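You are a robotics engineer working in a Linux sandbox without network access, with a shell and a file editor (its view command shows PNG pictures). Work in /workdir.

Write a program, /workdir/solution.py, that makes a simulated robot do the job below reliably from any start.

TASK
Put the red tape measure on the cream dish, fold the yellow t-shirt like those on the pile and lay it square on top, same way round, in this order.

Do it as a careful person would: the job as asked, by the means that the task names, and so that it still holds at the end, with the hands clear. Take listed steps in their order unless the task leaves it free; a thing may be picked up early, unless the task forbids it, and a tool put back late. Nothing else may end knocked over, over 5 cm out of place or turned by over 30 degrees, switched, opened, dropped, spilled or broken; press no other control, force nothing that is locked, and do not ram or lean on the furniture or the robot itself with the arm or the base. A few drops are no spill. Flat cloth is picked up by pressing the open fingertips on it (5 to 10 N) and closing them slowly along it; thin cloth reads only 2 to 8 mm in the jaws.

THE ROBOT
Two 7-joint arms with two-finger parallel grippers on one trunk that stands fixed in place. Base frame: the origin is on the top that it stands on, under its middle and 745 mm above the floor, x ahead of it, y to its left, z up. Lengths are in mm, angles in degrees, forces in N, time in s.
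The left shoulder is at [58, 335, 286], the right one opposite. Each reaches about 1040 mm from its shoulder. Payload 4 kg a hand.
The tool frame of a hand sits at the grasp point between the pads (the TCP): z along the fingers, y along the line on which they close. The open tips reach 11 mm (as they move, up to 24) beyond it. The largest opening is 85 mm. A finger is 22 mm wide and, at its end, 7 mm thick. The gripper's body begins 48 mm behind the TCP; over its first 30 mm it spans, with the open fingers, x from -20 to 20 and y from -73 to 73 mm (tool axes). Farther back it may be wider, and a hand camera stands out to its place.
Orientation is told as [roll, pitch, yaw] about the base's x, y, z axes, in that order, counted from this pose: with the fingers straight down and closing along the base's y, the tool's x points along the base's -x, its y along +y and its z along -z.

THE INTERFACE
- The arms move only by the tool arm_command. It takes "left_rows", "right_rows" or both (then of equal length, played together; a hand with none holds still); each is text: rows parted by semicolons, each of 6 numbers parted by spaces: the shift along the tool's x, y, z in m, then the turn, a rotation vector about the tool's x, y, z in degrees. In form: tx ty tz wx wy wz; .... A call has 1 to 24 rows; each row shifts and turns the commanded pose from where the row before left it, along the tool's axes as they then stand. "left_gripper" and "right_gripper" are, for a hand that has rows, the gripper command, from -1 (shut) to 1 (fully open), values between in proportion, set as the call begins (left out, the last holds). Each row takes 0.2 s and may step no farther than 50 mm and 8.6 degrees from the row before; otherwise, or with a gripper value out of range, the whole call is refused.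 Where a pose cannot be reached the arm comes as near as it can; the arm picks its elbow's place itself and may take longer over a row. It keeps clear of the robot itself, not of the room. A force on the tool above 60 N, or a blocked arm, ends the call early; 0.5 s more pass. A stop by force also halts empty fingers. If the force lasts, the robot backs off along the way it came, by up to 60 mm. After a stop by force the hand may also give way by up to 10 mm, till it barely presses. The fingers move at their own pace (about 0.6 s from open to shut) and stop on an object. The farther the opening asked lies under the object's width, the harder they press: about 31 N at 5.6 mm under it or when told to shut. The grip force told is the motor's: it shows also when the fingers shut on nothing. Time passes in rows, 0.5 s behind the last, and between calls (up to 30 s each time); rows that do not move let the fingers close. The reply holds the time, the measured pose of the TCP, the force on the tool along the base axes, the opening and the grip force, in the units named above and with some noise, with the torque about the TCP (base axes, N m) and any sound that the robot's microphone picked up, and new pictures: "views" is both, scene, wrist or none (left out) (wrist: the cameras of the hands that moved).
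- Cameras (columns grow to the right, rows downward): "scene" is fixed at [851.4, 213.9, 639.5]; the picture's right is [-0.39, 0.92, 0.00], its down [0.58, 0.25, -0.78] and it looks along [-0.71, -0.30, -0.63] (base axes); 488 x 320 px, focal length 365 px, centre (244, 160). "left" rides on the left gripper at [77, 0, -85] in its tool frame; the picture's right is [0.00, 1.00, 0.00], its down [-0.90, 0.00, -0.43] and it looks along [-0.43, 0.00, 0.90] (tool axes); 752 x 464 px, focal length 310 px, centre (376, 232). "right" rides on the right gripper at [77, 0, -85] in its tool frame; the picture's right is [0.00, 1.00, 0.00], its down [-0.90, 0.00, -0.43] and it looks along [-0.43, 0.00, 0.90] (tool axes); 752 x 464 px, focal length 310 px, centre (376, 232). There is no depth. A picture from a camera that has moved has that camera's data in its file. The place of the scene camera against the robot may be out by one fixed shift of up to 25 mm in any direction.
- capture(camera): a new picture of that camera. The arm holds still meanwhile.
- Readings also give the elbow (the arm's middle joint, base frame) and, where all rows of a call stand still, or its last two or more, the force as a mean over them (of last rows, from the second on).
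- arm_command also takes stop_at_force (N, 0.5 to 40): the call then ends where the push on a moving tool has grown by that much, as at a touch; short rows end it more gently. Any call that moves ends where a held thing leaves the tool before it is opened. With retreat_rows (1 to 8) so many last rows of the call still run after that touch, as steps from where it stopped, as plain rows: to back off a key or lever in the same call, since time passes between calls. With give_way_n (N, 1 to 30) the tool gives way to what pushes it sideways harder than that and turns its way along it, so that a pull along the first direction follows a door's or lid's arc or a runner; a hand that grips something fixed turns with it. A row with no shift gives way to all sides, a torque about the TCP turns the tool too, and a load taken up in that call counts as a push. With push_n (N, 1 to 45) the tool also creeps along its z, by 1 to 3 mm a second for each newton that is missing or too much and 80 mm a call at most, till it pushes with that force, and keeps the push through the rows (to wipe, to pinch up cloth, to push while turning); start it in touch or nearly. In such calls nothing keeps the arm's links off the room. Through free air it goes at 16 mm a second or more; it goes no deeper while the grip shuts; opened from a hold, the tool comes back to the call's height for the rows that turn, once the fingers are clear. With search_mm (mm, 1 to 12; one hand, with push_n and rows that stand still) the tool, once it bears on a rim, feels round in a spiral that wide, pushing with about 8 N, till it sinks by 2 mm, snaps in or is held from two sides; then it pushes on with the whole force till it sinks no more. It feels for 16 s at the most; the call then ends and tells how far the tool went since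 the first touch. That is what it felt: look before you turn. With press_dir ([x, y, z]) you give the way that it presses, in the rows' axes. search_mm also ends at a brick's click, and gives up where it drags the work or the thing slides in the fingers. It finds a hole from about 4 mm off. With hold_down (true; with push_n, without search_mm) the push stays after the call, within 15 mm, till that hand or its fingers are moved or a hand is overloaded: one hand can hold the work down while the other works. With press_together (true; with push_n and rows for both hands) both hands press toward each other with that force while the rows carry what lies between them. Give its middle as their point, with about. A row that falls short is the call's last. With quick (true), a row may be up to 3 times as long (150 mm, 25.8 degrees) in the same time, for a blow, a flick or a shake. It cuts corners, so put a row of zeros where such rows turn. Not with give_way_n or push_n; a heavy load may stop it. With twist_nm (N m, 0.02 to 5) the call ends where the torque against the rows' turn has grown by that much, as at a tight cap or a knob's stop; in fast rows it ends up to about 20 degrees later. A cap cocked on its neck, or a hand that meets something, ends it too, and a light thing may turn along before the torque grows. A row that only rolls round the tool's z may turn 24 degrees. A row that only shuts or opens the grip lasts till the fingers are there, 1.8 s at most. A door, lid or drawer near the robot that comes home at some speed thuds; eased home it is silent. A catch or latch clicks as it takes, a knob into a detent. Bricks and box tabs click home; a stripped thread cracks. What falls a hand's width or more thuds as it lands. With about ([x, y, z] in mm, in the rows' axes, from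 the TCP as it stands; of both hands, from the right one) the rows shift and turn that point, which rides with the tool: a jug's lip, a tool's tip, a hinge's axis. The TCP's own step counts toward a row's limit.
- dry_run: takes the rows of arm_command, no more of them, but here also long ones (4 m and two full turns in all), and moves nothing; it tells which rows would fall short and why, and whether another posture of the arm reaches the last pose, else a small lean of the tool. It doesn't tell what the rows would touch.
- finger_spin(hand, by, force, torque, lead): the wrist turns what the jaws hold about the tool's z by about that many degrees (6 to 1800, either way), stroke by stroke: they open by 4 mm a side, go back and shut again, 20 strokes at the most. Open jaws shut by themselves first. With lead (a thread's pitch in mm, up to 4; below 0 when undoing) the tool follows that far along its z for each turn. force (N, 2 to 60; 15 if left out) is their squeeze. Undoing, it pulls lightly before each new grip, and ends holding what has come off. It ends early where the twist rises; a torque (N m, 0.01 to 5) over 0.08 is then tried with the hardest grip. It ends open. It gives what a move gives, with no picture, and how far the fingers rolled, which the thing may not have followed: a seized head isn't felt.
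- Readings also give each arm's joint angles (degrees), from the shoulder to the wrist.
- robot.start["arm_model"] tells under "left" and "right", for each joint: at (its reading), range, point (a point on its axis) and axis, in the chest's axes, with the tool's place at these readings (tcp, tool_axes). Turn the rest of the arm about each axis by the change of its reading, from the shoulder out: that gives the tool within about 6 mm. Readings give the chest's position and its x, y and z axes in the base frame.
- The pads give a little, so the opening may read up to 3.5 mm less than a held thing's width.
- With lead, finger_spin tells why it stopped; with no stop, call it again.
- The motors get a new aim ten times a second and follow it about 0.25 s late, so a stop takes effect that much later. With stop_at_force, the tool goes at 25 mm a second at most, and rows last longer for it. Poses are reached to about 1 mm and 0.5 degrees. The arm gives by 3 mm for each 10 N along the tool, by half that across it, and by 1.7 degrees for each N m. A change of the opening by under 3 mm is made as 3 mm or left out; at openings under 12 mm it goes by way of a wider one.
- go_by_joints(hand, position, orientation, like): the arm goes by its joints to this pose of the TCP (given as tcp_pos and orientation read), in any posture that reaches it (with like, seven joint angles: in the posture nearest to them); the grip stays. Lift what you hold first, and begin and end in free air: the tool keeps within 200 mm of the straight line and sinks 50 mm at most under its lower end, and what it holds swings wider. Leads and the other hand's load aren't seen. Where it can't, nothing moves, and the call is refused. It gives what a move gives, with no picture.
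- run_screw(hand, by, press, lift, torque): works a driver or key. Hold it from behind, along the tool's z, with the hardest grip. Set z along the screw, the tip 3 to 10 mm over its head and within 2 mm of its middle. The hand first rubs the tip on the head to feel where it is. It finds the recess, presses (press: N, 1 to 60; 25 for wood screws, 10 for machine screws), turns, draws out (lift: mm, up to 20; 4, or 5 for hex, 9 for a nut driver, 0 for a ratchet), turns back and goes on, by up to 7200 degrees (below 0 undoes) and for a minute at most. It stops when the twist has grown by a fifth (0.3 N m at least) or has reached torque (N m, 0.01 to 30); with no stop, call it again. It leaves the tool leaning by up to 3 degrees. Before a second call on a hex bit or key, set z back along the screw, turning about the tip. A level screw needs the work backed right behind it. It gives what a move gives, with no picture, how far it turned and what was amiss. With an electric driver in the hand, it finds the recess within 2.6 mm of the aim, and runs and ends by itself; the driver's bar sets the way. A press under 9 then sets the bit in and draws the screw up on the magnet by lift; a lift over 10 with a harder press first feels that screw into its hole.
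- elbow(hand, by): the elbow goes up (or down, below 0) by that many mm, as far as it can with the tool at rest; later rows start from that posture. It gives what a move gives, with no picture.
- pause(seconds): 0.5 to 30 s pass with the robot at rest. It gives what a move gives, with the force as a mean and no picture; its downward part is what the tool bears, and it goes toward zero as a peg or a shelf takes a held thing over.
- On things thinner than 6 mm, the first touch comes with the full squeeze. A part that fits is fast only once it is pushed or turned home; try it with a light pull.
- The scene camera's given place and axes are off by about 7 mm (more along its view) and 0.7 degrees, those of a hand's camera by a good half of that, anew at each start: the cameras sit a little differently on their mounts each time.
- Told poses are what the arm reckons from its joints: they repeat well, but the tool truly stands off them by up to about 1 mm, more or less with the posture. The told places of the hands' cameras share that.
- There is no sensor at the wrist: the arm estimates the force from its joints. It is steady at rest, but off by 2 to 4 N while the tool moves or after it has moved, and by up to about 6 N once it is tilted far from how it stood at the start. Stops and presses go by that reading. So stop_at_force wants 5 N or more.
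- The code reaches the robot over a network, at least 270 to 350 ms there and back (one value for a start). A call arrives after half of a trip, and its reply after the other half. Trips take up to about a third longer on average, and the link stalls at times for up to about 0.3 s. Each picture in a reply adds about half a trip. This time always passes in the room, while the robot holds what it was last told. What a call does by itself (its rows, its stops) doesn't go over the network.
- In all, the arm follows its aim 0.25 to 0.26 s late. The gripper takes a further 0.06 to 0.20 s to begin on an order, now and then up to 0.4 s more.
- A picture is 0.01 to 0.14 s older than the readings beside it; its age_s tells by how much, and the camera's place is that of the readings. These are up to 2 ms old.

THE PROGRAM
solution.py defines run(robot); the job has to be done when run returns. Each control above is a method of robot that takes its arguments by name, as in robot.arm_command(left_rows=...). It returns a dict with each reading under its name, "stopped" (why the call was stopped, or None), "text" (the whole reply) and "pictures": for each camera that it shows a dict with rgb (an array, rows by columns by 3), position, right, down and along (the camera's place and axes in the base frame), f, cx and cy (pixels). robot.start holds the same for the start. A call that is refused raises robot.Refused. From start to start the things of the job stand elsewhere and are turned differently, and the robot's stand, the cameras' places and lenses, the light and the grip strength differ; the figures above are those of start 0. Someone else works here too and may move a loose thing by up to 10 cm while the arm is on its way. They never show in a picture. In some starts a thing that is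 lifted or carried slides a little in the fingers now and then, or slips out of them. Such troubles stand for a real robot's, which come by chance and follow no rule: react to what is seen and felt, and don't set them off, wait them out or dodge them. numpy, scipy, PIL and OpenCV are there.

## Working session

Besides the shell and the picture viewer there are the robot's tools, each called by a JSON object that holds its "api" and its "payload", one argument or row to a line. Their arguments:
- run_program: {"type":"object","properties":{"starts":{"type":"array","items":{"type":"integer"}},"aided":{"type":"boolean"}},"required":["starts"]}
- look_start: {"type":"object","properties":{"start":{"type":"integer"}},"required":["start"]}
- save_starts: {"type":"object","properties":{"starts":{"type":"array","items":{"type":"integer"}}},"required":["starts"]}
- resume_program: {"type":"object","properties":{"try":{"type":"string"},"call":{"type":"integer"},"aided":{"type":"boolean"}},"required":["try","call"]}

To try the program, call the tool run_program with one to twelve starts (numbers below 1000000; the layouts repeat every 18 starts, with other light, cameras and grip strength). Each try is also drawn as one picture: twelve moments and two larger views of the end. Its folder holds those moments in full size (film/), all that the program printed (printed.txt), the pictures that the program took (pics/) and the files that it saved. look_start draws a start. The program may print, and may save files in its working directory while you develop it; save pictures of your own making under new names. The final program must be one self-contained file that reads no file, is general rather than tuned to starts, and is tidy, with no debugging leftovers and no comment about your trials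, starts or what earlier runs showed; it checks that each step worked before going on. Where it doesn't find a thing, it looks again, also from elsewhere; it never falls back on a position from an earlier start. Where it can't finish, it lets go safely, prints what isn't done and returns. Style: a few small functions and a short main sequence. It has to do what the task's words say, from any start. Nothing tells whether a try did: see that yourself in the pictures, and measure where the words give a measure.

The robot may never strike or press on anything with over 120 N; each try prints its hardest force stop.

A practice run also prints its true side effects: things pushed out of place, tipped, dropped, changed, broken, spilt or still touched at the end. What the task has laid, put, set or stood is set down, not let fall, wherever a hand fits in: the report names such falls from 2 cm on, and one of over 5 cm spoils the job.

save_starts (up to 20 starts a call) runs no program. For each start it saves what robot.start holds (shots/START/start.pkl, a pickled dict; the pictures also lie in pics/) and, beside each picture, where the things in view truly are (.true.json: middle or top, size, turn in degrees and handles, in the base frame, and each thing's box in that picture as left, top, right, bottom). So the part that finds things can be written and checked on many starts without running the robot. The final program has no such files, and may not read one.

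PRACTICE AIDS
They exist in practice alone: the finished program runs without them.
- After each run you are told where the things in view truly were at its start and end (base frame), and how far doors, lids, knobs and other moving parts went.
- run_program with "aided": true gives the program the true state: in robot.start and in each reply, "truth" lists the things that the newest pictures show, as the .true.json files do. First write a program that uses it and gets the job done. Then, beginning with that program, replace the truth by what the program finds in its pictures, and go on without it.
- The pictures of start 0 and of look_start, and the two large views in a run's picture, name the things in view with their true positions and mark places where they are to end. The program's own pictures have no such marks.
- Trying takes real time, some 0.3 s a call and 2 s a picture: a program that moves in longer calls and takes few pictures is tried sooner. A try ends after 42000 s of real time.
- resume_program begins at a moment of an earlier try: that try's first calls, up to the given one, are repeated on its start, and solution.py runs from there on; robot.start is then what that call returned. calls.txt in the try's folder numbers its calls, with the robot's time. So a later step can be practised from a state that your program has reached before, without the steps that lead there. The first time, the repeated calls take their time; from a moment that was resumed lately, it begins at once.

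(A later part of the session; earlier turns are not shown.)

View /workdir/dev/m0.png

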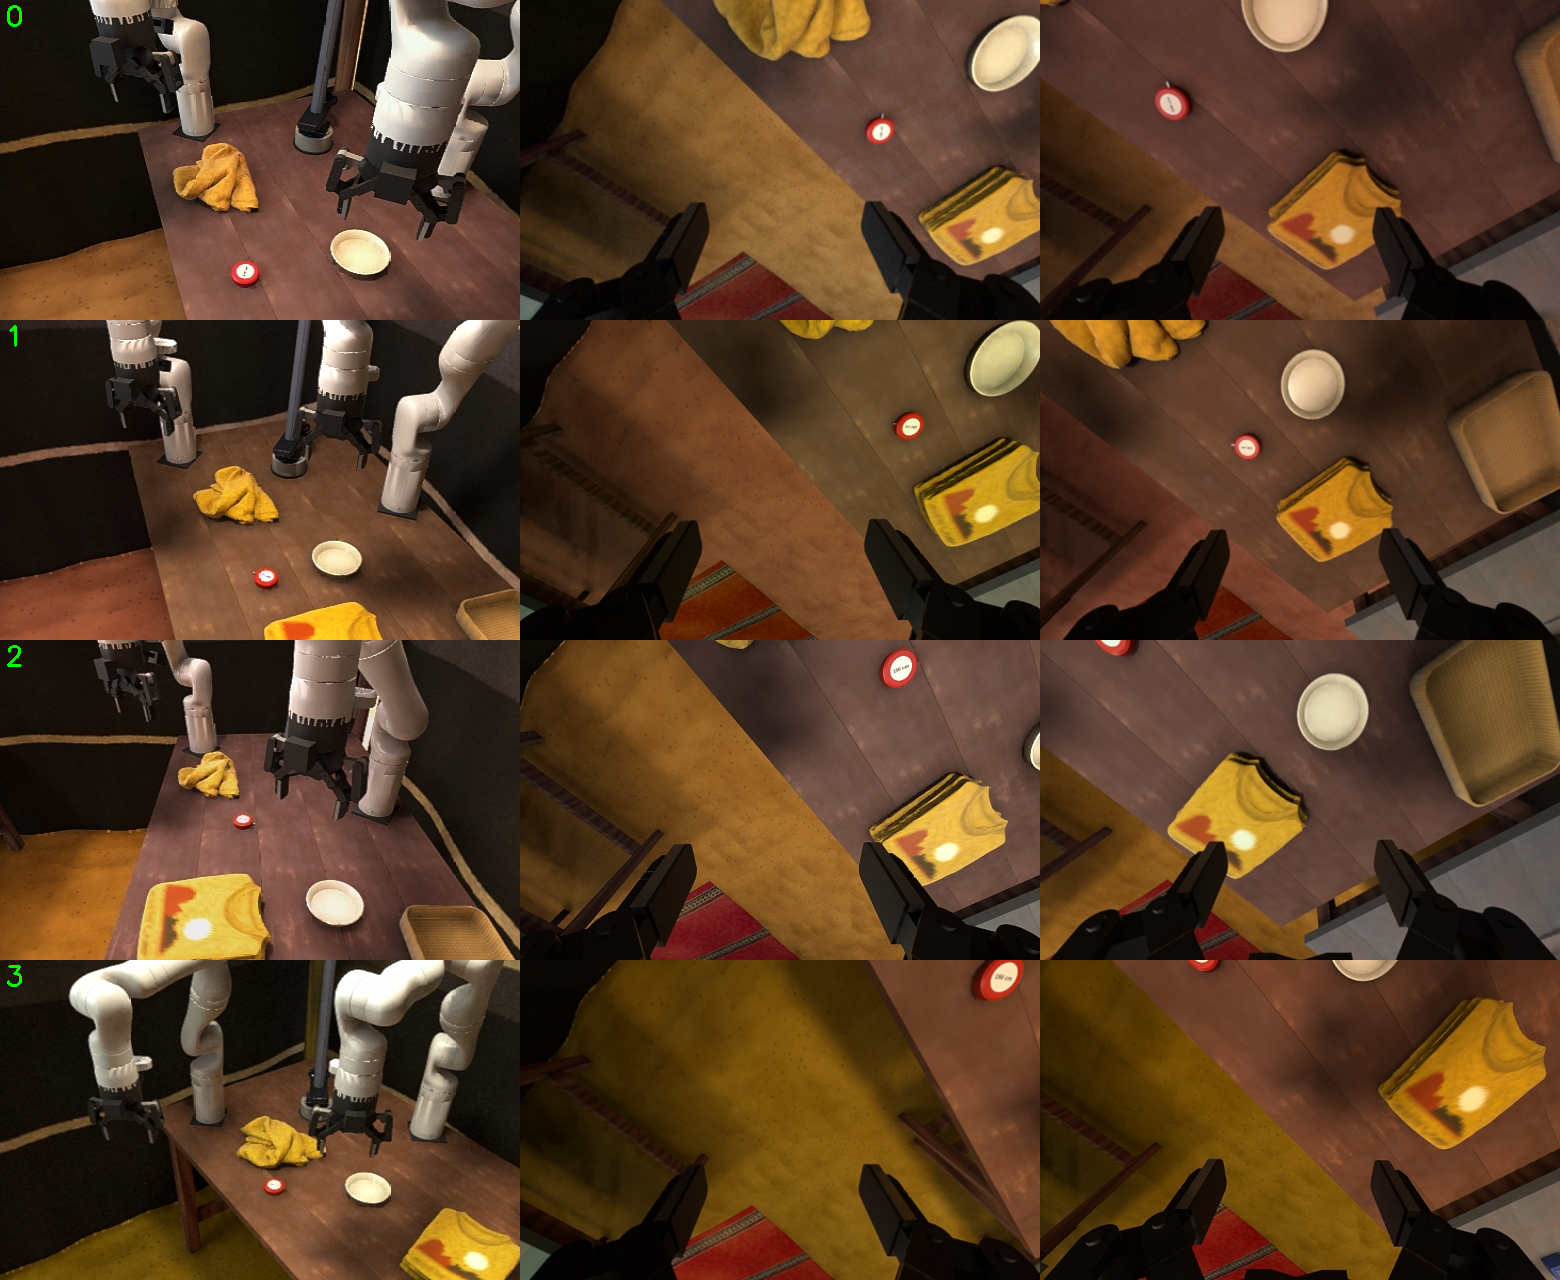

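View /workdir/dev/m4.png

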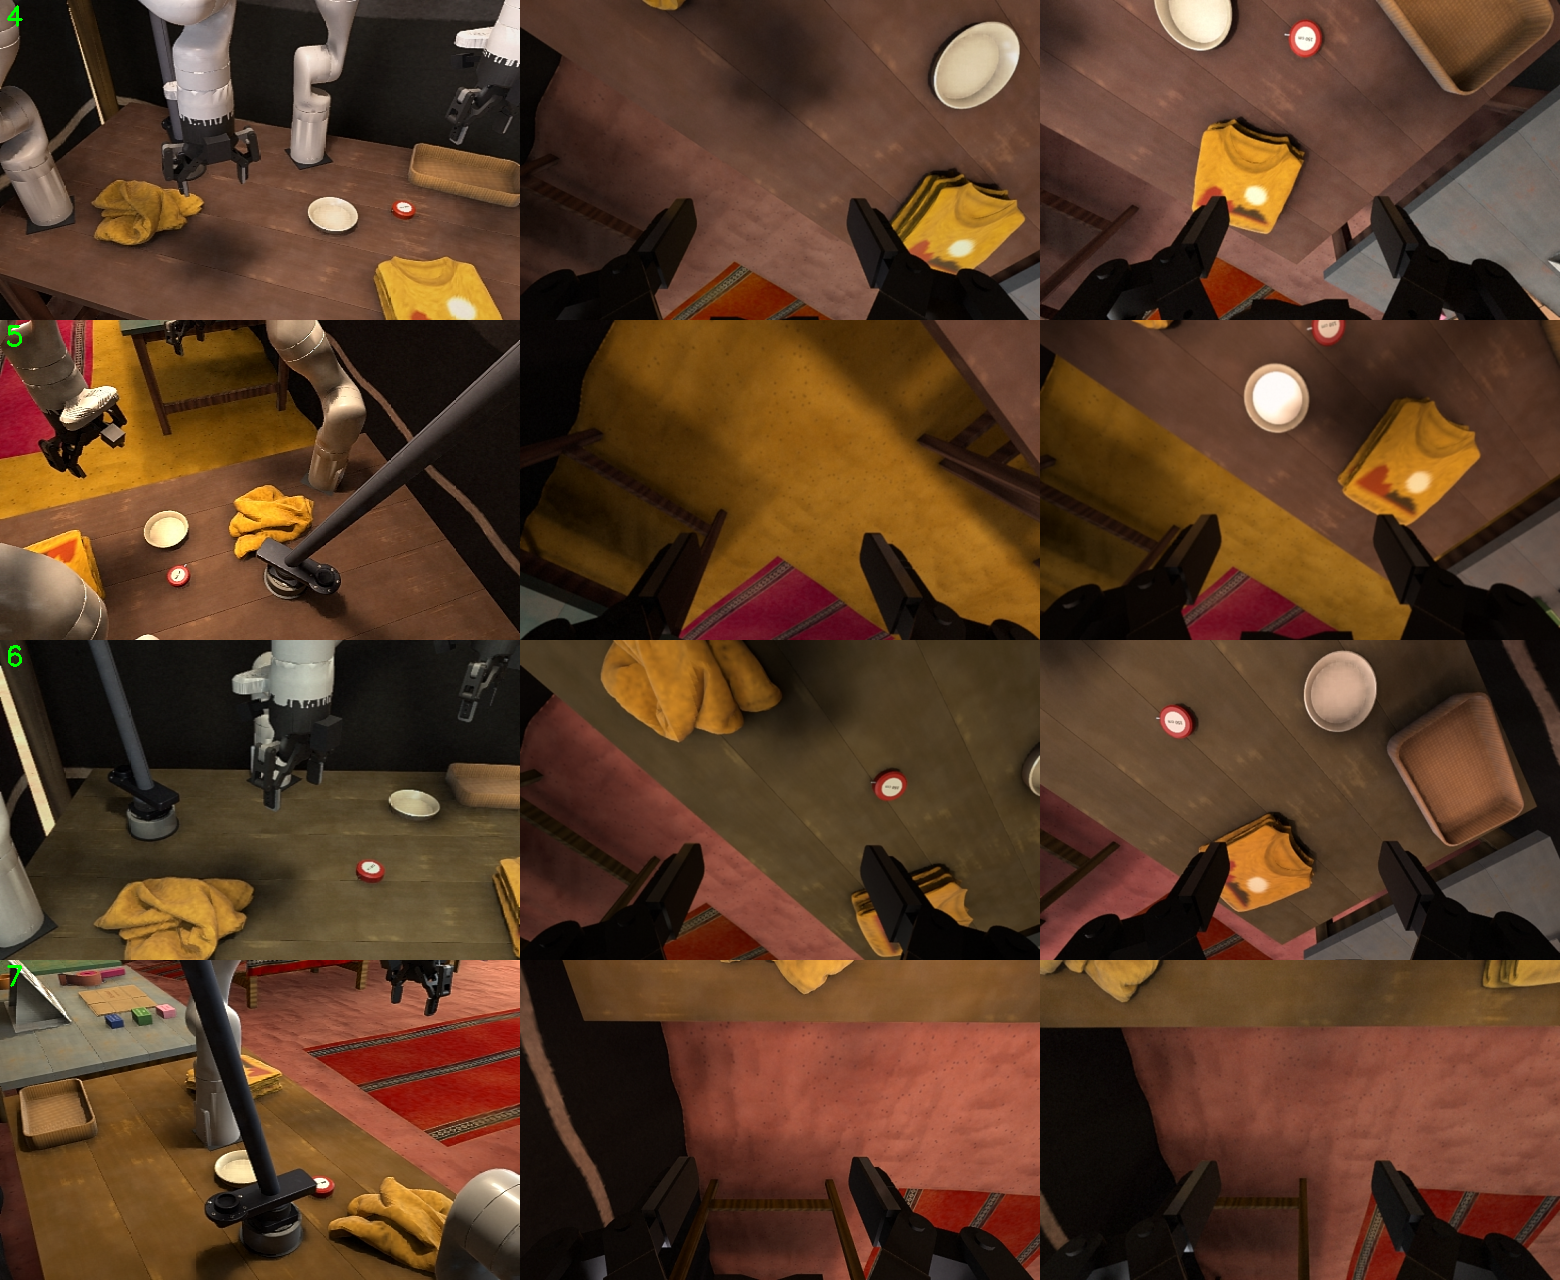

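View /workdir/dev/m8.png

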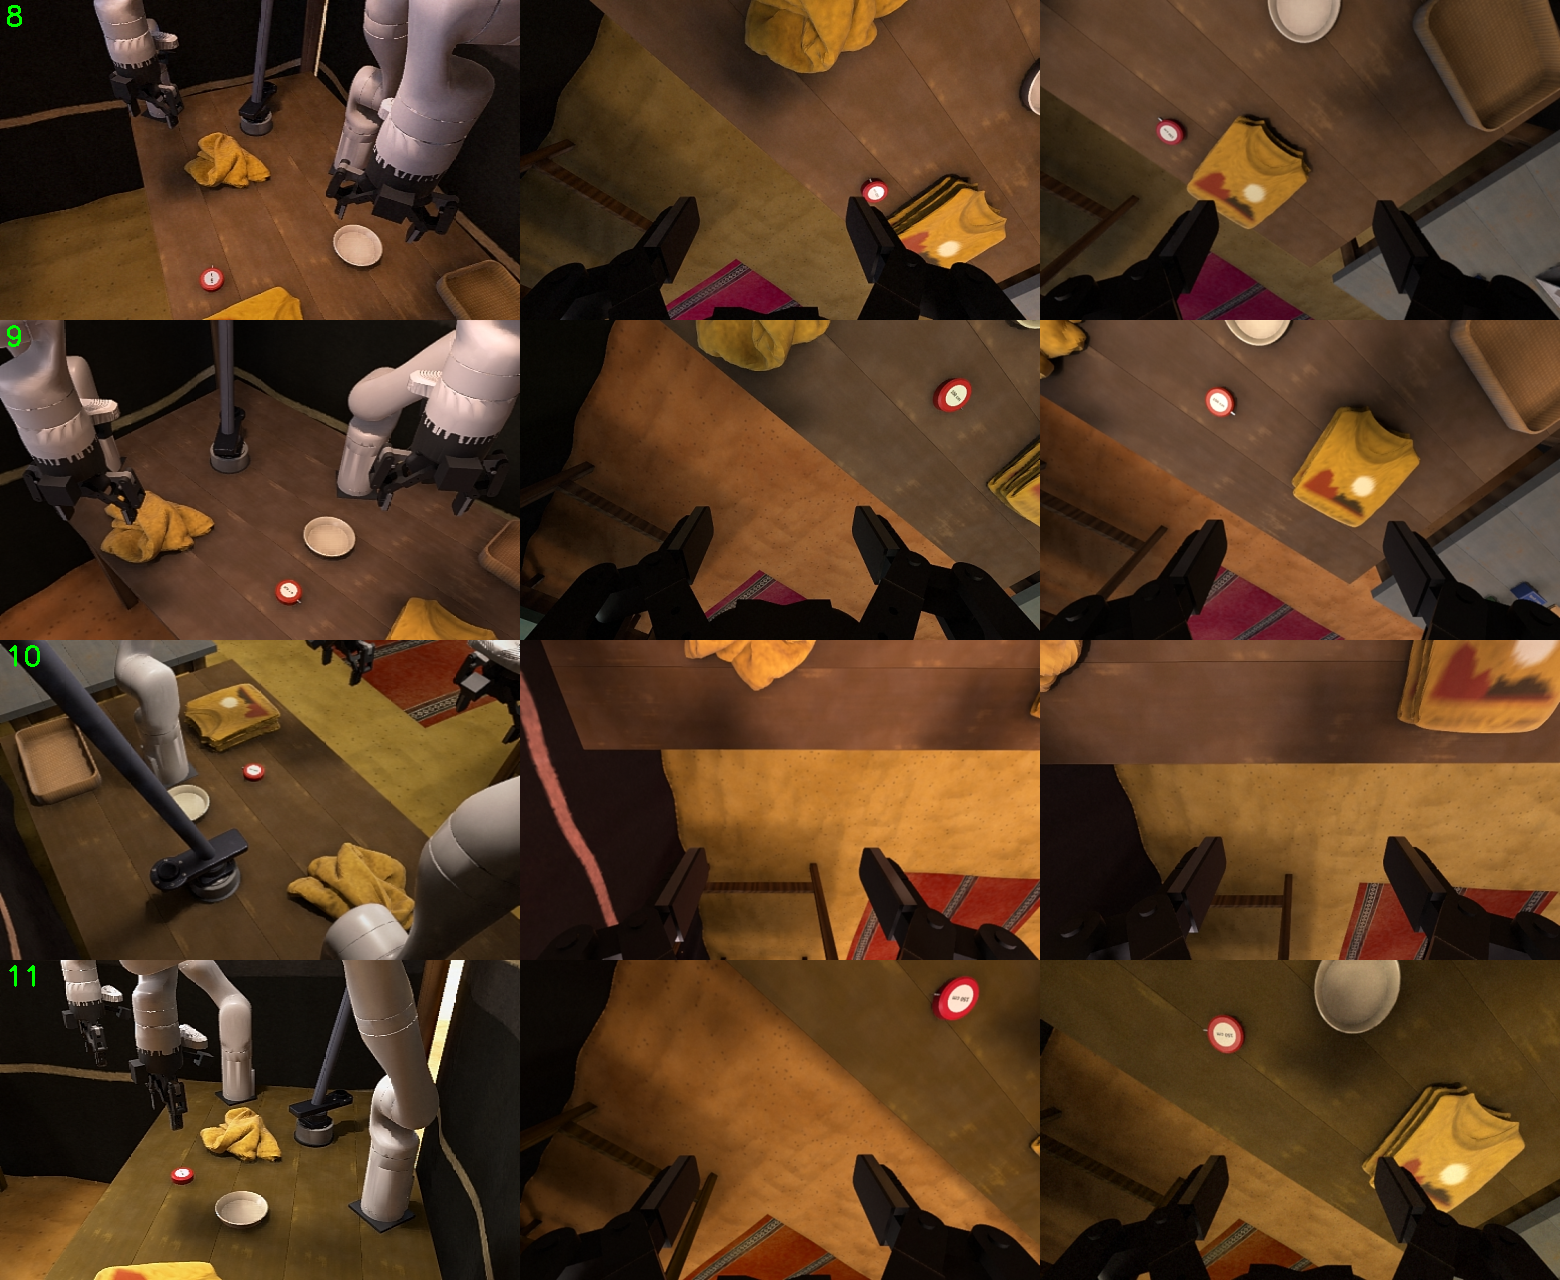

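View /workdir/dev/m12.png

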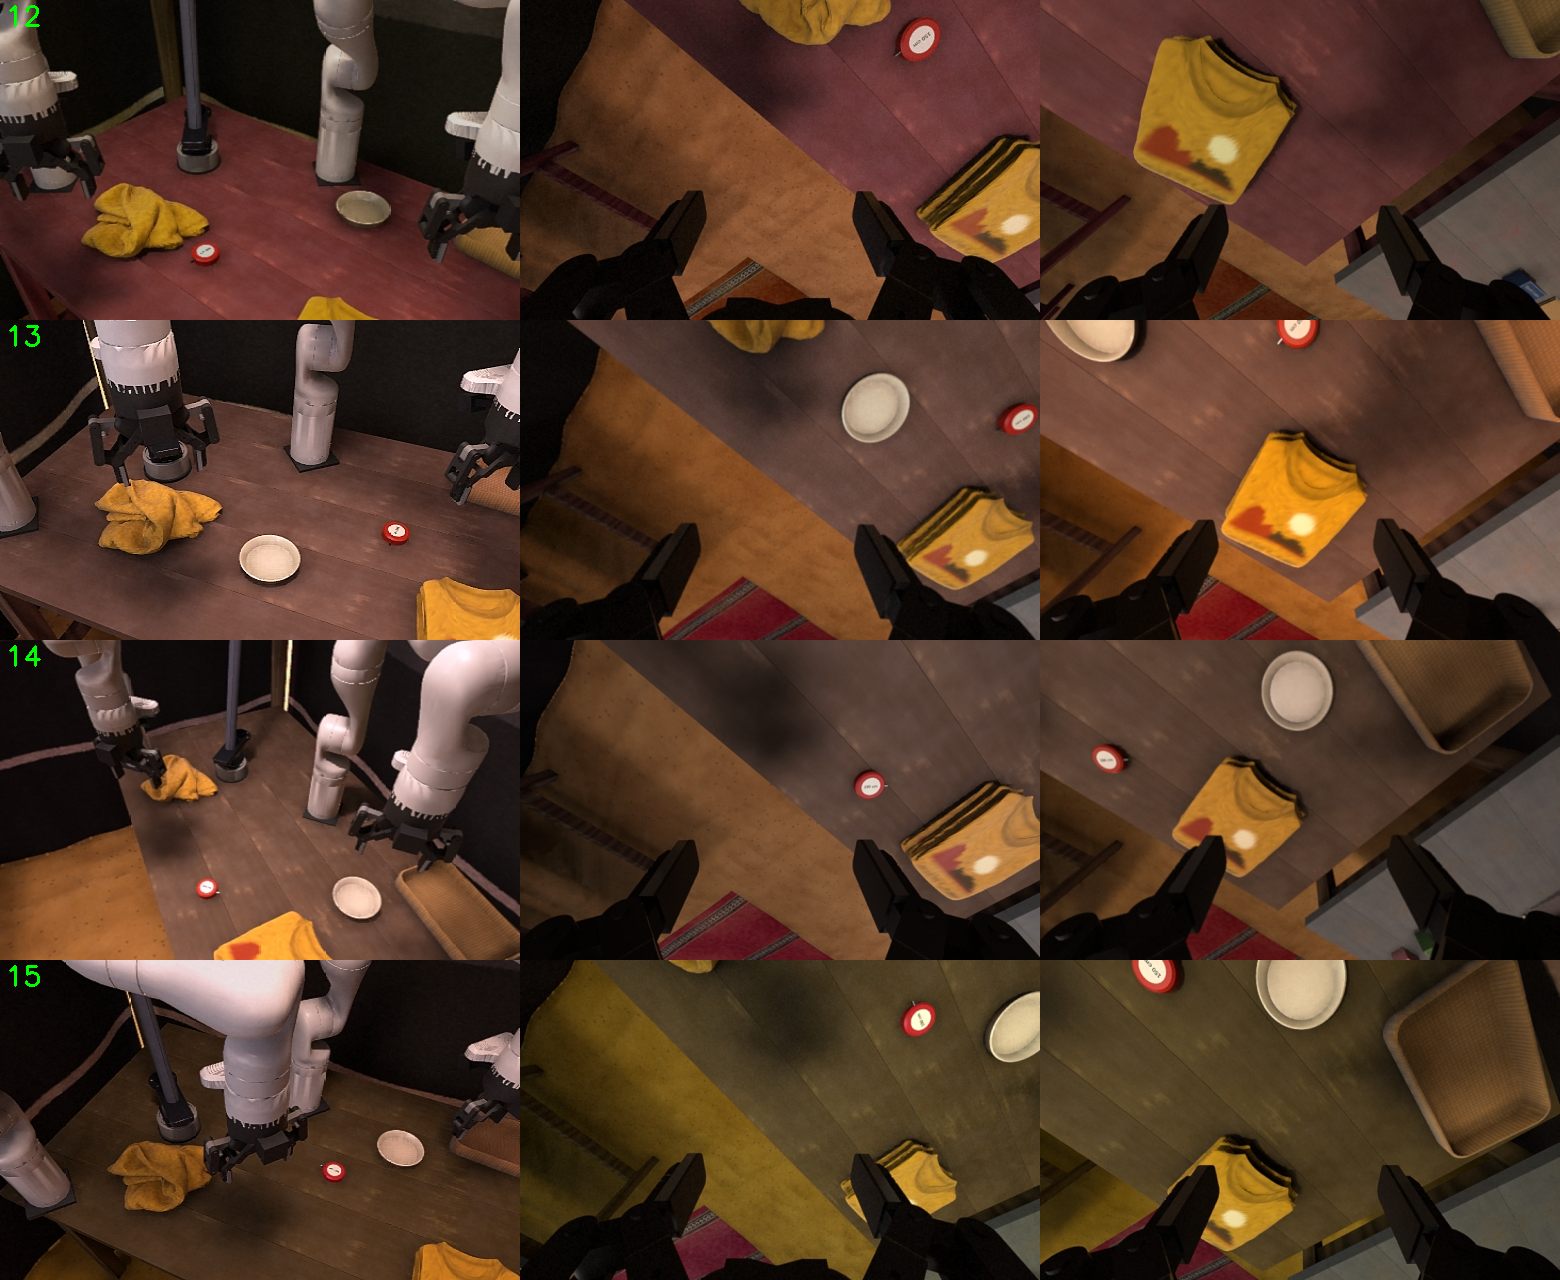

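View /workdir/dev/m16.png

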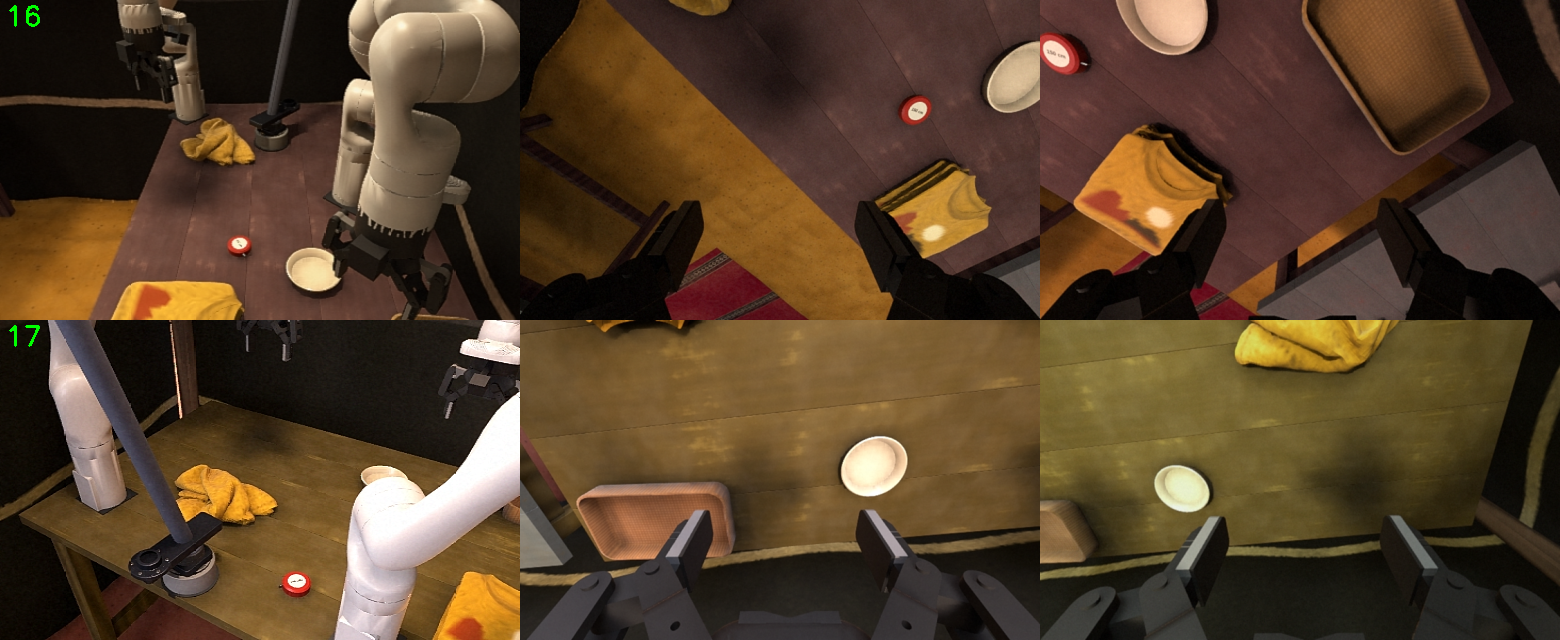

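```bash
cd /workdir; cat > dev/base.py <<'E'
import time, pickle, os
import numpy as np, cv2
from scipy.spatial.transform import Rotation as Rot

DOWN = np.diag([-1.0, 1.0, -1.0])
HANDS = ("left", "right")

def rot(roll=0, pitch=0, yaw=0):
    return Rot.from_euler("xyz", [roll, pitch, yaw], degrees=True).as_matrix() @ DOWN

class Bot:
    def __init__(s, robot):
        s.r = robot; s.last = robot.start
        s.cmd = {h: s.pose(h) for h in HANDS}
        s.n = 0; s.t0 = time.time()
    def pose(s, h):
        return np.array(s.last[h + "_tcp_pos"], float), rot(*s.last[h + "_orientation"])
    def log(s, tag=""):
        l = s.last
        print(f"[{time.time()-s.t0:6.0f}s real {l['time_s']:6.1f}s] {tag}", *(f"{h[0]}: p={l[h+'_tcp_pos']} o={l[h+'_orientation']} F={l[h+'_wrist_force']} w={l[h+'_gripper_width']}" for h in HANDS), l["stopped"] or "", flush=True)
    def go(s, step=40, turn=8, grip={}, hold=0, **kw):
        paths = {h: kw.pop(h) for h in HANDS if h in kw}
        paths = {h: (p if isinstance(p, list) else [p]) for h, p in paths.items()}
        for h in grip: paths.setdefault(h, [s.cmd[h]])
        poses = {h: [s.cmd[h]] for h in paths}
        for i in range(max(len(p) for p in paths.values())):
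            seg = {}
            n = 1
            for h, p in paths.items():
                p0, R0 = poses[h][-1]; p1, R1 = p[min(i, len(p) - 1)]
                p1 = np.array(p1, float); R1 = R0 if R1 is None else R1
                rv = Rot.from_matrix(R0.T @ R1).as_rotvec()
                seg[h] = (p0, R0, p1 - p0, rv)
                n = max(n, int(np.ceil(np.linalg.norm(p1 - p0) / step)), int(np.ceil(np.degrees(np.linalg.norm(rv)) / turn)))
            for h, (p0, R0, d, rv) in seg.items():
                poses[h] += [(p0 + d * k / n, R0 @ Rot.from_rotvec(rv * k / n).as_matrix()) for k in range(1, n + 1)]
        rows = {}
        for h, ps in poses.items():
            ps += [ps[-1]] * hold
            rows[h] = [" ".join(f"{v:.6f}" for v in (*(a[1].T @ (b[0] - a[0]) / 1000), *Rot.from_matrix(a[1].T @ b[1]).as_rotvec(degrees=True))) for a, b in zip(ps, ps[1:])]
        n = len(next(iter(rows.values())))
        for i in range(0, n, 24):
            a = {h + "_rows": ";".join(r[i:i + 24]) for h, r in rows.items()}
            if i == 0: a.update({h + "_gripper": g / 42.5 - 1 for h, g in grip.items()})
            s.last = s.r.arm_command(**a, **kw)
            if s.last["stopped"]: break
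        for h in paths:
            s.cmd[h] = poses[h][-1]
            if s.last["stopped"] or "push_n" in kw or np.linalg.norm(s.pose(h)[0] - s.cmd[h][0]) > 6: s.cmd[h] = s.pose(h)
        s.log("go")
        return s.last
    def pic(s, cam, name):
        r = s.r.capture(camera=cam)
        p = dict(r["pictures"][cam]); p["truth"] = r.get("truth"); p["state"] = {k: v for k, v in s.last.items() if k not in ("pictures", "text", "arm_model")}
        pickle.dump(p, open(f"{name}.pkl", "wb"))
        for t in r.get("truth") or []:
            if t["name"] == "yellow t-shirt": print("   ", name, {k: v for k, v in t.items() if k not in ("name", "box")})
        return p
E
cat dev/base.py > solution.py; cat >> solution.py <<'E'

def run(robot):
    print(os.getcwd(), os.path.exists('/workdir/dev/base.py'))
    b = Bot(robot); b.log()
    b.go(left=((690, 294, 250), rot(0, 15, 0)), right=((260, -157, 220), rot(0, 15, 0)))
    print(b.last['text'])
    b.pic('left', 'pile'); b.log('pic'); b.pic('right', 'heap'); b.log('pic')
    b.go(left=((400, 300, 600), rot(0, 15, 0)), right=((300, -150, 600), rot(0, 15, 0)))
    b.pic('left', 'hi_l'); b.pic('right', 'hi_r'); b.pic('scene','sc'); b.log('pic')
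    r = robot.pause(seconds=5); b.last = r; b.log('pause')
    print(robot.dry_run(right_rows="0 0 -0.5 0 0 0")['text'])
    print(robot.dry_run(right_rows="0.3 0.15 0.3 0 0 0"))
E
```

```text
(no output)
```

{"api": "run_program", "payload": {
  "starts": [0],
  "aided": true
}}

```text
start 0: the program ran to its end; ended at 15 s after 10 calls; force stops 0; side effects: none; picture: runs/002_start0/film.png
truly, at the start (base frame, mm): red tape measure middle [476.0, 21.0, 5.0], turned -172.0 degrees; cream dish middle [348.0, 204.0, 7.0], turned 157.0 degrees; yellow t-shirt middle [255.0, -157.0, 20.0], its own corners (two of the hem, then the upper outer ends) [[254.0, -138.0, -4.0], [213.0, -191.0, -4.0], [188.0, -225.0, 0.0], [299.0, -69.0, -4.0]], the middle of its top edge [148.0, -200.0, -4.0], 24% lying open; folded yellow t-shirt middle [689.0, 294.0, 43.0]; folded yellow t-shirt middle [685.0, 299.0, 24.0]; folded yellow t-shirt middle [685.0, 291.0, 4.0]
truly, at the end (base frame, mm): red tape measure middle [476.0, 21.0, 5.0], turned -172.0 degrees; cream dish middle [348.0, 204.0, 7.0], turned 157.0 degrees; yellow t-shirt middle [255.0, -157.0, 20.0], its own corners (two of the hem, then the upper outer ends) [[254.0, -138.0, -4.0], [213.0, -191.0, -4.0], [188.0, -225.0, 0.0], [299.0, -69.0, -4.0]], the middle of its top edge [148.0, -200.0, -4.0], 24% lying open; folded yellow t-shirt middle [689.0, 294.0, 43.0]; folded yellow t-shirt middle [685.0, 299.0, 24.0]; folded yellow t-shirt middle [685.0, 291.0, 4.0]
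': [[303.0, -32.0, 2.0], [141.0, -166.0, 2.0], [263.0, -274.0, 0.0], [351.0, -187.0, 26.0]], 'top_z': 68.0, 'own_corners': [[254.0, -138.0, -4.0], [213.0, -191.0, -4.0], [188.0, -225.0, 0.0], [299.0, -69.0, -4.0]], 'lies_open': 0.24, 'neck': [148.0, -200.0, -4.0]}
[     7s real    6.4s] pic l: p=[569.6, 291.8, 377.1] o=[-0.1, 13.6, 0.0] F=[1.3, 1.7, -0.2] w=85.3 r: p=[278.8, -154.2, 392.5] o=[0.2, 14.8, 0.0] F=[-0.2, -0.9, -0.9] w=85.3 
[    10s real   13.9s] pause l: p=[569.6, 291.8, 376.7] o=[-0.1, 13.7, 0.0] F=[0.9, 1.4, 0.1] w=85.3 r: p=[278.5, -154.4, 392.9] o=[0.1, 15.0, 0.0] F=[0.2, -1.0, 0.0] w=85.3 
right hand would fall short: row 1 (row 1: joint 6 at its end (1 is at the shoulder); short by 400.0 mm and 1.0 degrees; no clear posture reaches the last pose from here)
{'stopped': None, 'text': "right hand would fall short: row 1 (row 1: the arm would meet the robot's body; short by 111.0 mm and 0.0 degrees; no clear posture reaches the last pose from here; it does with the tool turned by [20.0, -21.0, -5.0] degrees about the base axes)", 'right hand would fall short': "row 1 (row 1: the arm would meet the robot's body; short by 111.0 mm and 0.0 degrees; no clear posture reaches the last pose from here; it does with the tool turned by [20.0, -21.0, -5.0] degrees about the base axes)", 'truth': [{'name': 'red tape measure', 'centre': [476.0, 21.0, 5.0], 'size': [59.0, 52.0, 20.0], 'yaw': -172.0, 'tilt': 0, 'foot_top_z': [-5.0, 15.0]}, {'name': 'cream dish', 'centre': [348.0, 204.0, 7.0], 'size': [112.0, 109.0, 23.0], 'yaw': 157.0, 'tilt': 0, 'foot_top_z': [-5.0, 18.0]}, {'name': 'yellow t-shirt', 'centre': [255.0, -157.0, 20.0], 'corners': [[303.0, -32.0, 2.0], [141.0, -166.0, 2.0], [263.0, -274.0, 0.0], [351.0, -187.0, 26.0]], 'top_z': 68.0, 'own_corners': [[254.0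, -138.0, -4.0], [213.0, -191.0, -4.0], [188.0, -225.0, 0.0], [299.0, -69.0, -4.0]], 'lies_open': 0.24, 'neck': [148.0, -200.0, -4.0]}, {'name': 'folded yellow t-shirt', 'centre': [689.0, 294.0, 43.0], 'corners': [[821.0, 266.0, 43.0], [690.0, 424.0, 49.0], [560.0, 290.0, 50.0], [723.0, 165.0, 44.0]], 'top_z': 54.0}, {'name': 'folded yellow t-shirt', 'centre': [685.0, 299.0, 24.0], 'corners': [[817.0, 273.0, 25.0], [684.0, 428.0, 28.0], [557.0, 292.0, 31.0], [721.0, 171.0, 25.0]], 'top_z': 34.0}, {'name': 'folded yellow t-shirt', 'centre': [685.0, 291.0, 4.0], 'corners': [[815.0, 259.0, 6.0], [691.0, 418.0, 11.0], [558.0, 289.0, 12.0], [716.0, 162.0, 7.0]], 'top_z': 14.0}], 'pictures': {}}
```

```bash
cd /workdir; ls -R runs | head -60; cut -c1-260 runs/002_start0/printed.txt; cut -c1-200 runs/002_start0/calls.txt
```

```text
runs:
002_start0

runs/002_start0:
calls.txt
film
film.png
heap.pkl
hi_l.pkl
hi_r.pkl
pics
pile.pkl
printed.txt
sc.pkl
solution.py

runs/002_start0/film:
00_0s.png
01_0s.png
02_6s.png
03_6s.png
04_6s.png
05_8s.png
06_8s.png
07_14s.png
08_14s.png
09_14s.png
10_15s.png
11_15s.png

runs/002_start0/pics:
000_left.json
000_left.png
000_right.json
000_right.png
000_scene.json
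000_scene.png
002_left.json
002_left.png
003_right.json
003_right.png
006_left.json
006_left.png
007_right.json
007_right.png
008_scene.json
008_scene.png
/workdir/runs/002_start0 True
[     0s real    0.0s]  l: p=[495.1, 224.9, 272.3] o=[-0.1, -0.1, 0.1] F=[0.0, 0.0, 0.0] w=85.3 r: p=[426.1, -172.5, 326.7] o=[0.1, -0.1, 0.0] F=[0.0, 0.0, 0.0] w=85.3 
[     2s real    3.5s] go l: p=[668.0, 286.9, 251.5] o=[0.1, 13.1, 0.1] F=[-0.4, 0.1, -1.0] w=85.3 r: p=[259.8, -157.0, 220.1] o=[0.1, 15.0, 0.0] F=[-1.1, -1.2, -1.0] w=85.3 
time_s: 3.5
left_tcp_pos: [668.0, 286.9, 251.5]
left_orientation: [0.1, 13.1, 0.1]
left_wrist_force: [-0.4, 0.1, -1.0]
left_torque: [-0.02, 0.0, -0.25]
left_gripper_width: 85.3
left_gripper_force: 0.1
left_joint angles: [2.9, 62.9, -5.7, 13.4, 4.2, 116.8, 175.3]
left_elbow: [434.0, 316.1, 478.0]
left hand out of reach, approached as far as the arm can: row 6 (row 6: joint 6, 7 at its end (1 is at the shoulder); short by 23.0 mm and 2.0 degrees)
right_tcp_pos: [259.8, -157.0, 220.1]
right_orientation: [0.1, 15.0, 0.0]
right_wrist_force: [-1.1, -1.2, -1.0]
right_torque: [0.07, -0.06, -0.23]
right_gripper_width: 85.3
right_gripper_force: 0.0
right_joint angles: [-14.3, 18.2, -57.1, 114.0, 5.4, 67.2, 134.5]
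right_elbow: [180.0, -369.2, 687.0]
left joints allow a turn about the tool's z of: [0.0, -350.0]
right joints allow a turn about the tool's z of: [330.0, -120.0]
chest position: [0.1, -0.0, 285.9]
chest axes: [[1.0, 0.0, 0.0], [0.0, 1.0, 0.0], [0.0, 0.0, 1.0]]
    pile {'centre': [255.0, -157.0, 20.0], 'corners': [[303.0, -32.0, 2.0], [141.0, -166.0, 2.0], [263.0, -274.0, 0.0], [351.0, -187.0, 26.0]], 'top_z': 68.0, 'own_corners': [[254.0, -138.0, -4.0], [213.0, -191.0, -4.0], [188.0, -225.0, 0.0], [299.0, -69.0, -4
[     3s real    3.5s] pic l: p=[668.0, 286.9, 251.5] o=[0.1, 13.1, 0.1] F=[-0.4, 0.1, -1.0] w=85.3 r: p=[259.8, -157.0, 220.1] o=[0.1, 15.0, 0.0] F=[-1.1, -1.2, -1.0] w=85.3 
    heap {'centre': [255.0, -157.0, 20.0], 'corners': [[303.0, -32.0, 2.0], [141.0, -166.0, 2.0], [263.0, -274.0, 0.0], [351.0, -187.0, 26.0]], 'top_z': 68.0, 'own_corners': [[254.0, -138.0, -4.0], [213.0, -191.0, -4.0], [188.0, -225.0, 0.0], [299.0, -69.0, -4
[     4s real    3.5s] pic l: p=[668.0, 286.9, 251.5] o=[0.1, 13.1, 0.1] F=[-0.4, 0.1, -1.0] w=85.3 r: p=[259.8, -157.0, 220.1] o=[0.1, 15.0, 0.0] F=[-1.1, -1.2, -1.0] w=85.3 
[     5s real    6.4s] go l: p=[569.6, 291.8, 377.1] o=[-0.1, 13.6, 0.0] F=[1.3, 1.7, -0.2] w=85.3 r: p=[278.8, -154.2, 392.5] o=[0.2, 14.8, 0.0] F=[-0.2, -0.9, -0.9] w=85.3 
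    hi_l {'centre': [255.0, -157.0, 20.0], 'corners': [[303.0, -32.0, 2.0], [141.0, -166.0, 2.0], [263.0, -274.0, 0.0], [351.0, -187.0, 26.0]], 'top_z': 68.0, 'own_corners': [[254.0, -138.0, -4.0], [213.0, -191.0, -4.0], [188.0, -225.0, 0.0], [299.0, -69.0, -4
    hi_r {'centre': [255.0, -157.0, 20.0], 'corners': [[303.0, -32.0, 2.0], [141.0, -166.0, 2.0], [263.0, -274.0, 0.0], [351.0, -187.0, 26.0]], 'top_z': 68.0, 'own_corners': [[254.0, -138.0, -4.0], [213.0, -191.0, -4.0], [188.0, -225.0, 0.0], [299.0, -69.0, -4
    sc {'centre': [255.0, -157.0, 20.0], 'corners': [[303.0, -32.0, 2.0], [141.0, -166.0, 2.0], [263.0, -274.0, 0.0], [351.0, -187.0, 26.0]], 'top_z': 68.0, 'own_corners': [[254.0, -138.0, -4.0], [213.0, -191.0, -4.0], [188.0, -225.0, 0.0], [299.0, -69.0, -4.0
[     7s real    6.4s] pic l: p=[569.6, 291.8, 377.1] o=[-0.1, 13.6, 0.0] F=[1.3, 1.7, -0.2] w=85.3 r: p=[278.8, -154.2, 392.5] o=[0.2, 14.8, 0.0] F=[-0.2, -0.9, -0.9] w=85.3 
[    10s real   13.9s] pause l: p=[569.6, 291.8, 376.7] o=[-0.1, 13.7, 0.0] F=[0.9, 1.4, 0.1] w=85.3 r: p=[278.5, -154.4, 392.9] o=[0.1, 15.0, 0.0] F=[0.2, -1.0, 0.0] w=85.3 
right hand would fall short: row 1 (row 1: joint 6 at its end (1 is at the shoulder); short by 400.0 mm and 1.0 degrees; no clear posture reaches the last pose from here)
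{'stopped': None, 'text': "right hand would fall short: row 1 (row 1: the arm would meet the robot's body; short by 111.0 mm and 0.0 degrees; no clear posture reaches the last pose from here; it does with the tool turned by [20.0, -21.0, -5.0] degrees about th
1 3.5 s arm_command
2 3.8 s capture
3 4.4 s capture
4 6.4 s arm_command
5 6.8 s capture
6 7.3 s capture
7 7.9 s capture
8 13.9 s pause
9 14.3 s dry_run
10 14.6 s dry_run
```

```bash
cd /workdir; cat > dev/tile.py <<'E'
import sys, cv2, numpy as np, pickle
# tile.py out cols scale files...
out, cols, sc = sys.argv[1], int(sys.argv[2]), float(sys.argv[3])
ims=[]
for f in sys.argv[4:]:
    im = pickle.load(open(f,'rb'))['rgb'][...,::-1] if f.endswith('.pkl') else cv2.imread(f)
    ims.append((f,im))
H=max(i.shape[0] for _,i in ims); W=max(i.shape[1] for _,i in ims)
H,W=int(H*sc),int(W*sc)
T=[]
for f,im in ims:
    k=min(H/im.shape[0],W/im.shape[1]); im=cv2.resize(im,None,fx=k,fy=k,interpolation=cv2.INTER_AREA if k<1 else cv2.INTER_CUBIC)[:H,:W]
    t=np.zeros((H,W,3),np.uint8); t[:im.shape[0],:im.shape[1]]=im
    p=f.split('/'); cv2.putText(t,(p[1][:3]+' ' if p[0]=='runs' else '')+p[-1][:-4],(4,14),0,0.45,(0,255,0),1); T.append(t)
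while len(T)%cols: T.append(np.zeros_like(T[0]))
cv2.imwrite(out,np.vstack([np.hstack(T[i:i+cols]) for i in range(0,len(T),cols)]))
E
python3 dev/tile.py dev/v.png 2 1 runs/002_start0/{pile,heap,hi_l,hi_r}.pkl
```

```text
(no output)
```

View /workdir/dev/v.png

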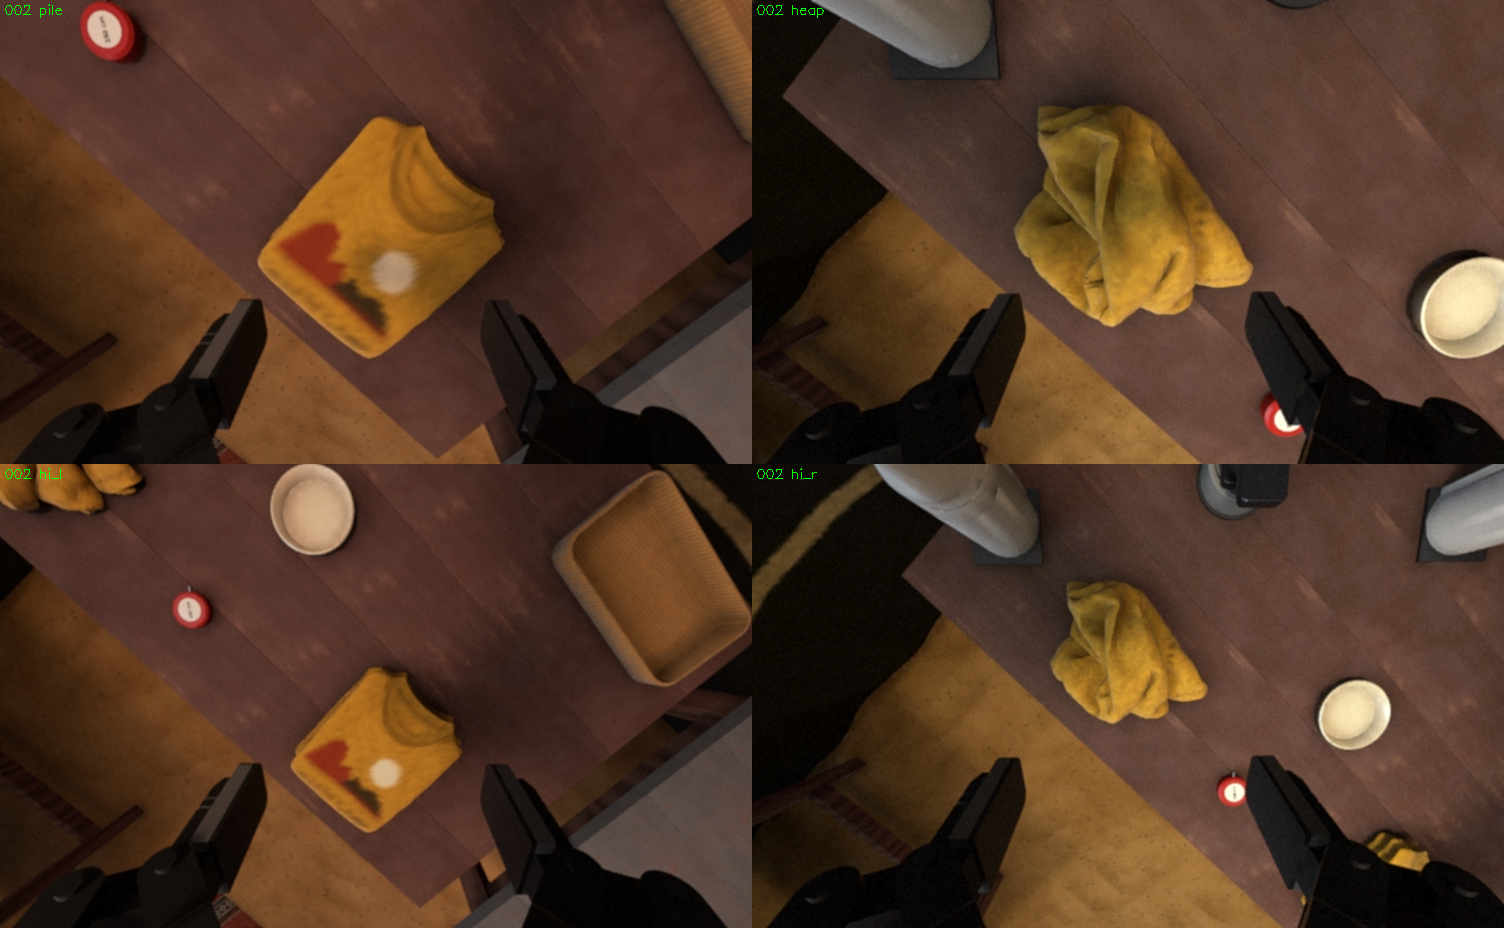

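```bash
cd /workdir; cat dev/base.py > solution.py; cat >> solution.py <<'E'

def run(robot):
    b = Bot(robot); b.log()
    # left looks at the heap from the side
    b.go(left=((420, 200, 250), rot(-50, 0, 0)), right=((300, -50, 100), rot(0, 0, -30)), grip={'right':60})
    b.go(right=((300, -50, 25), None))
    b.go(right=((300, -50, 0), None), step=3, stop_at_force=7)
    b.pic('right','a_r')
    b.go(grip={'right':0}, hold=8, push_n=7)
    b.pic('right','b_r')
    b.go(right=((300, -50, 150), None), step=20)
    b.pic('right','c_r'); b.pic('scene','c_s')
    b.go(right=((260, -120, 380), None), step=20)
    b.pic('left','d_l'); b.pic('scene','d_s')
    b.go(right=((280, -120, 600), rot(0,-60,0)), step=20)
    b.pic('left','e_l'); b.pic('scene','e_s');  b.pic('right','e_r')
E
```

```text
(no output)
```

{"api": "run_program", "payload": {
  "starts": [0],
  "aided": true
}}

```text
start 0: the program ran to its end; ended at 23 s after 16 calls; force stops 0; side effects: child tee is still touched; picture: runs/003_start0/film.png
truly, at the start (base frame, mm): red tape measure middle [476.0, 21.0, 5.0], turned -172.0 degrees; cream dish middle [348.0, 204.0, 7.0], turned 157.0 degrees; yellow t-shirt middle [255.0, -157.0, 20.0], its own corners (two of the hem, then the upper outer ends) [[254.0, -138.0, -4.0], [213.0, -191.0, -4.0], [188.0, -225.0, 0.0], [299.0, -69.0, -4.0]], the middle of its top edge [148.0, -200.0, -4.0], 24% lying open; folded yellow t-shirt middle [689.0, 294.0, 43.0]; folded yellow t-shirt middle [685.0, 299.0, 24.0]; folded yellow t-shirt middle [685.0, 291.0, 4.0]
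truly, at the end (base frame, mm): red tape measure middle [476.0, 21.0, 5.0], turned -172.0 degrees; cream dish middle [348.0, 204.0, 7.0], turned 157.0 degrees; yellow t-shirt middle [315.0, -126.0, 383.0], its own corners (two of the hem, then the upper outer ends) [[349.0, -208.0, 350.0], [310.0, -136.0, 182.0], [313.0, -109.0, 165.0], [316.0, -116.0, 606.0]], the middle of its top edge [270.0, -81.0, 383.0], 12% lying open; folded yellow t-shirt middle [689.0, 294.0, 43.0]; folded yellow t-shirt middle [685.0, 299.0, 24.0]; folded yellow t-shirt middle [685.0, 291.0, 4.0]
270.0, 7.0]], 'top_z': 157.0, 'own_corners': [[254.0, -138.0, -4.0], [213.0, -191.0, -4.0], [188.0, -224.0, 1.0], [326.0, -58.0, 123.0]], 'lies_open': 0.24, 'neck': [166.0, -154.0, -2.0]}
    c_s {'centre': [260.0, -148.0, 37.0], 'corners': [[332.0, -47.0, 131.0], [269.0, -38.0, 111.0], [134.0, -202.0, -4.0], [276.0, -270.0, 7.0]], 'top_z': 157.0, 'own_corners': [[254.0, -138.0, -4.0], [213.0, -191.0, -4.0], [188.0, -224.0, 1.0], [326.0, -58.0, 122.0]], 'lies_open': 0.24, 'neck': [166.0, -154.0, -2.0]}
[   175s real   17.3s] go l: p=[419.6, 200.0, 250.4] o=[-49.8, -0.1, -0.1] F=[-0.5, 2.6, 0.9] w=85.3 r: p=[259.2, -121.0, 378.3] o=[-0.2, 0.1, -30.0] F=[-0.2, -1.2, -0.7] w=4.4 
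    d_l {'centre': [256.0, -139.0, 148.0], 'corners': [[347.0, -114.0, 102.0], [281.0, -61.0, 26.0], [162.0, -125.0, 58.0], [253.0, -246.0, 17.0]], 'top_z': 385.0, 'own_corners': [[347.0, -114.0, 102.0], [232.0, -172.0, -4.0], [204.0, -203.0, 0.0], [285.0, -128.0, 352.0]], 'lies_open': 0.14, 'neck': [206.0, -87.0, 144.0]}
    d_s {'centre': [257.0, -139.0, 148.0], 'corners': [[349.0, -116.0, 102.0], [281.0, -61.0, 26.0], [163.0, -123.0, 58.0], [254.0, -246.0, 17.0]], 'top_z': 385.0, 'own_corners': [[349.0, -116.0, 102.0], [232.0, -172.0, -4.0], [204.0, -203.0, 0.0], [285.0, -128.0, 352.0]], 'lies_open': 0.14, 'neck': [207.0, -86.0, 144.0]}
[   222s real   21.6s] go l: p=[419.6, 200.0, 250.4] o=[-49.8, -0.1, -0.1] F=[-0.6, 2.5, 0.8] w=85.3 r: p=[278.6, -121.6, 598.3] o=[0.1, -60.0, -0.1] F=[1.2, 0.6, -1.0] w=4.4 
    e_l {'centre': [316.0, -126.0, 383.0], 'corners': [[425.0, -130.0, 278.0], [239.0, -64.0, 340.0], [251.0, -159.0, 269.0], [424.0, -159.0, 271.0]], 'top_z': 619.0, 'own_corners': [[355.0, -203.0, 350.0], [312.0, -136.0, 182.0], [314.0, -108.0, 165.0], [316.0, -116.0, 606.0]], 'lies_open': 0.12, 'neck': [271.0, -81.0, 383.0]}
    e_s {'centre': [315.0, -126.0, 383.0], 'corners': [[424.0, -128.0, 277.0], [237.0, -64.0, 341.0], [252.0, -167.0, 278.0], [423.0, -157.0, 270.0]], 'top_z': 619.0, 'own_corners': [[350.0, -207.0, 350.0], [311.0, -136.0, 182.0], [313.0, -109.0, 165.0], [316.0, -116.0, 606.0]], 'lies_open': 0.12, 'neck': [269.0, -82.0, 383.0]}
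    e_r {'centre': [316.0, -126.0, 383.0], 'corners': [[425.0, -135.0, 277.0], [239.0, -62.0, 341.0], [253.0, -164.0, 277.0], [422.0, -163.0, 271.0]], 'top_z': 619.0, 'own_corners': [[349.0, -208.0, 350.0], [311.0, -136.0, 182.0], [315.0, -109.0, 165.0], [316.0, -116.0, 606.0]], 'lies_open': 0.12, 'neck': [271.0, -80.0, 383.0]}
```

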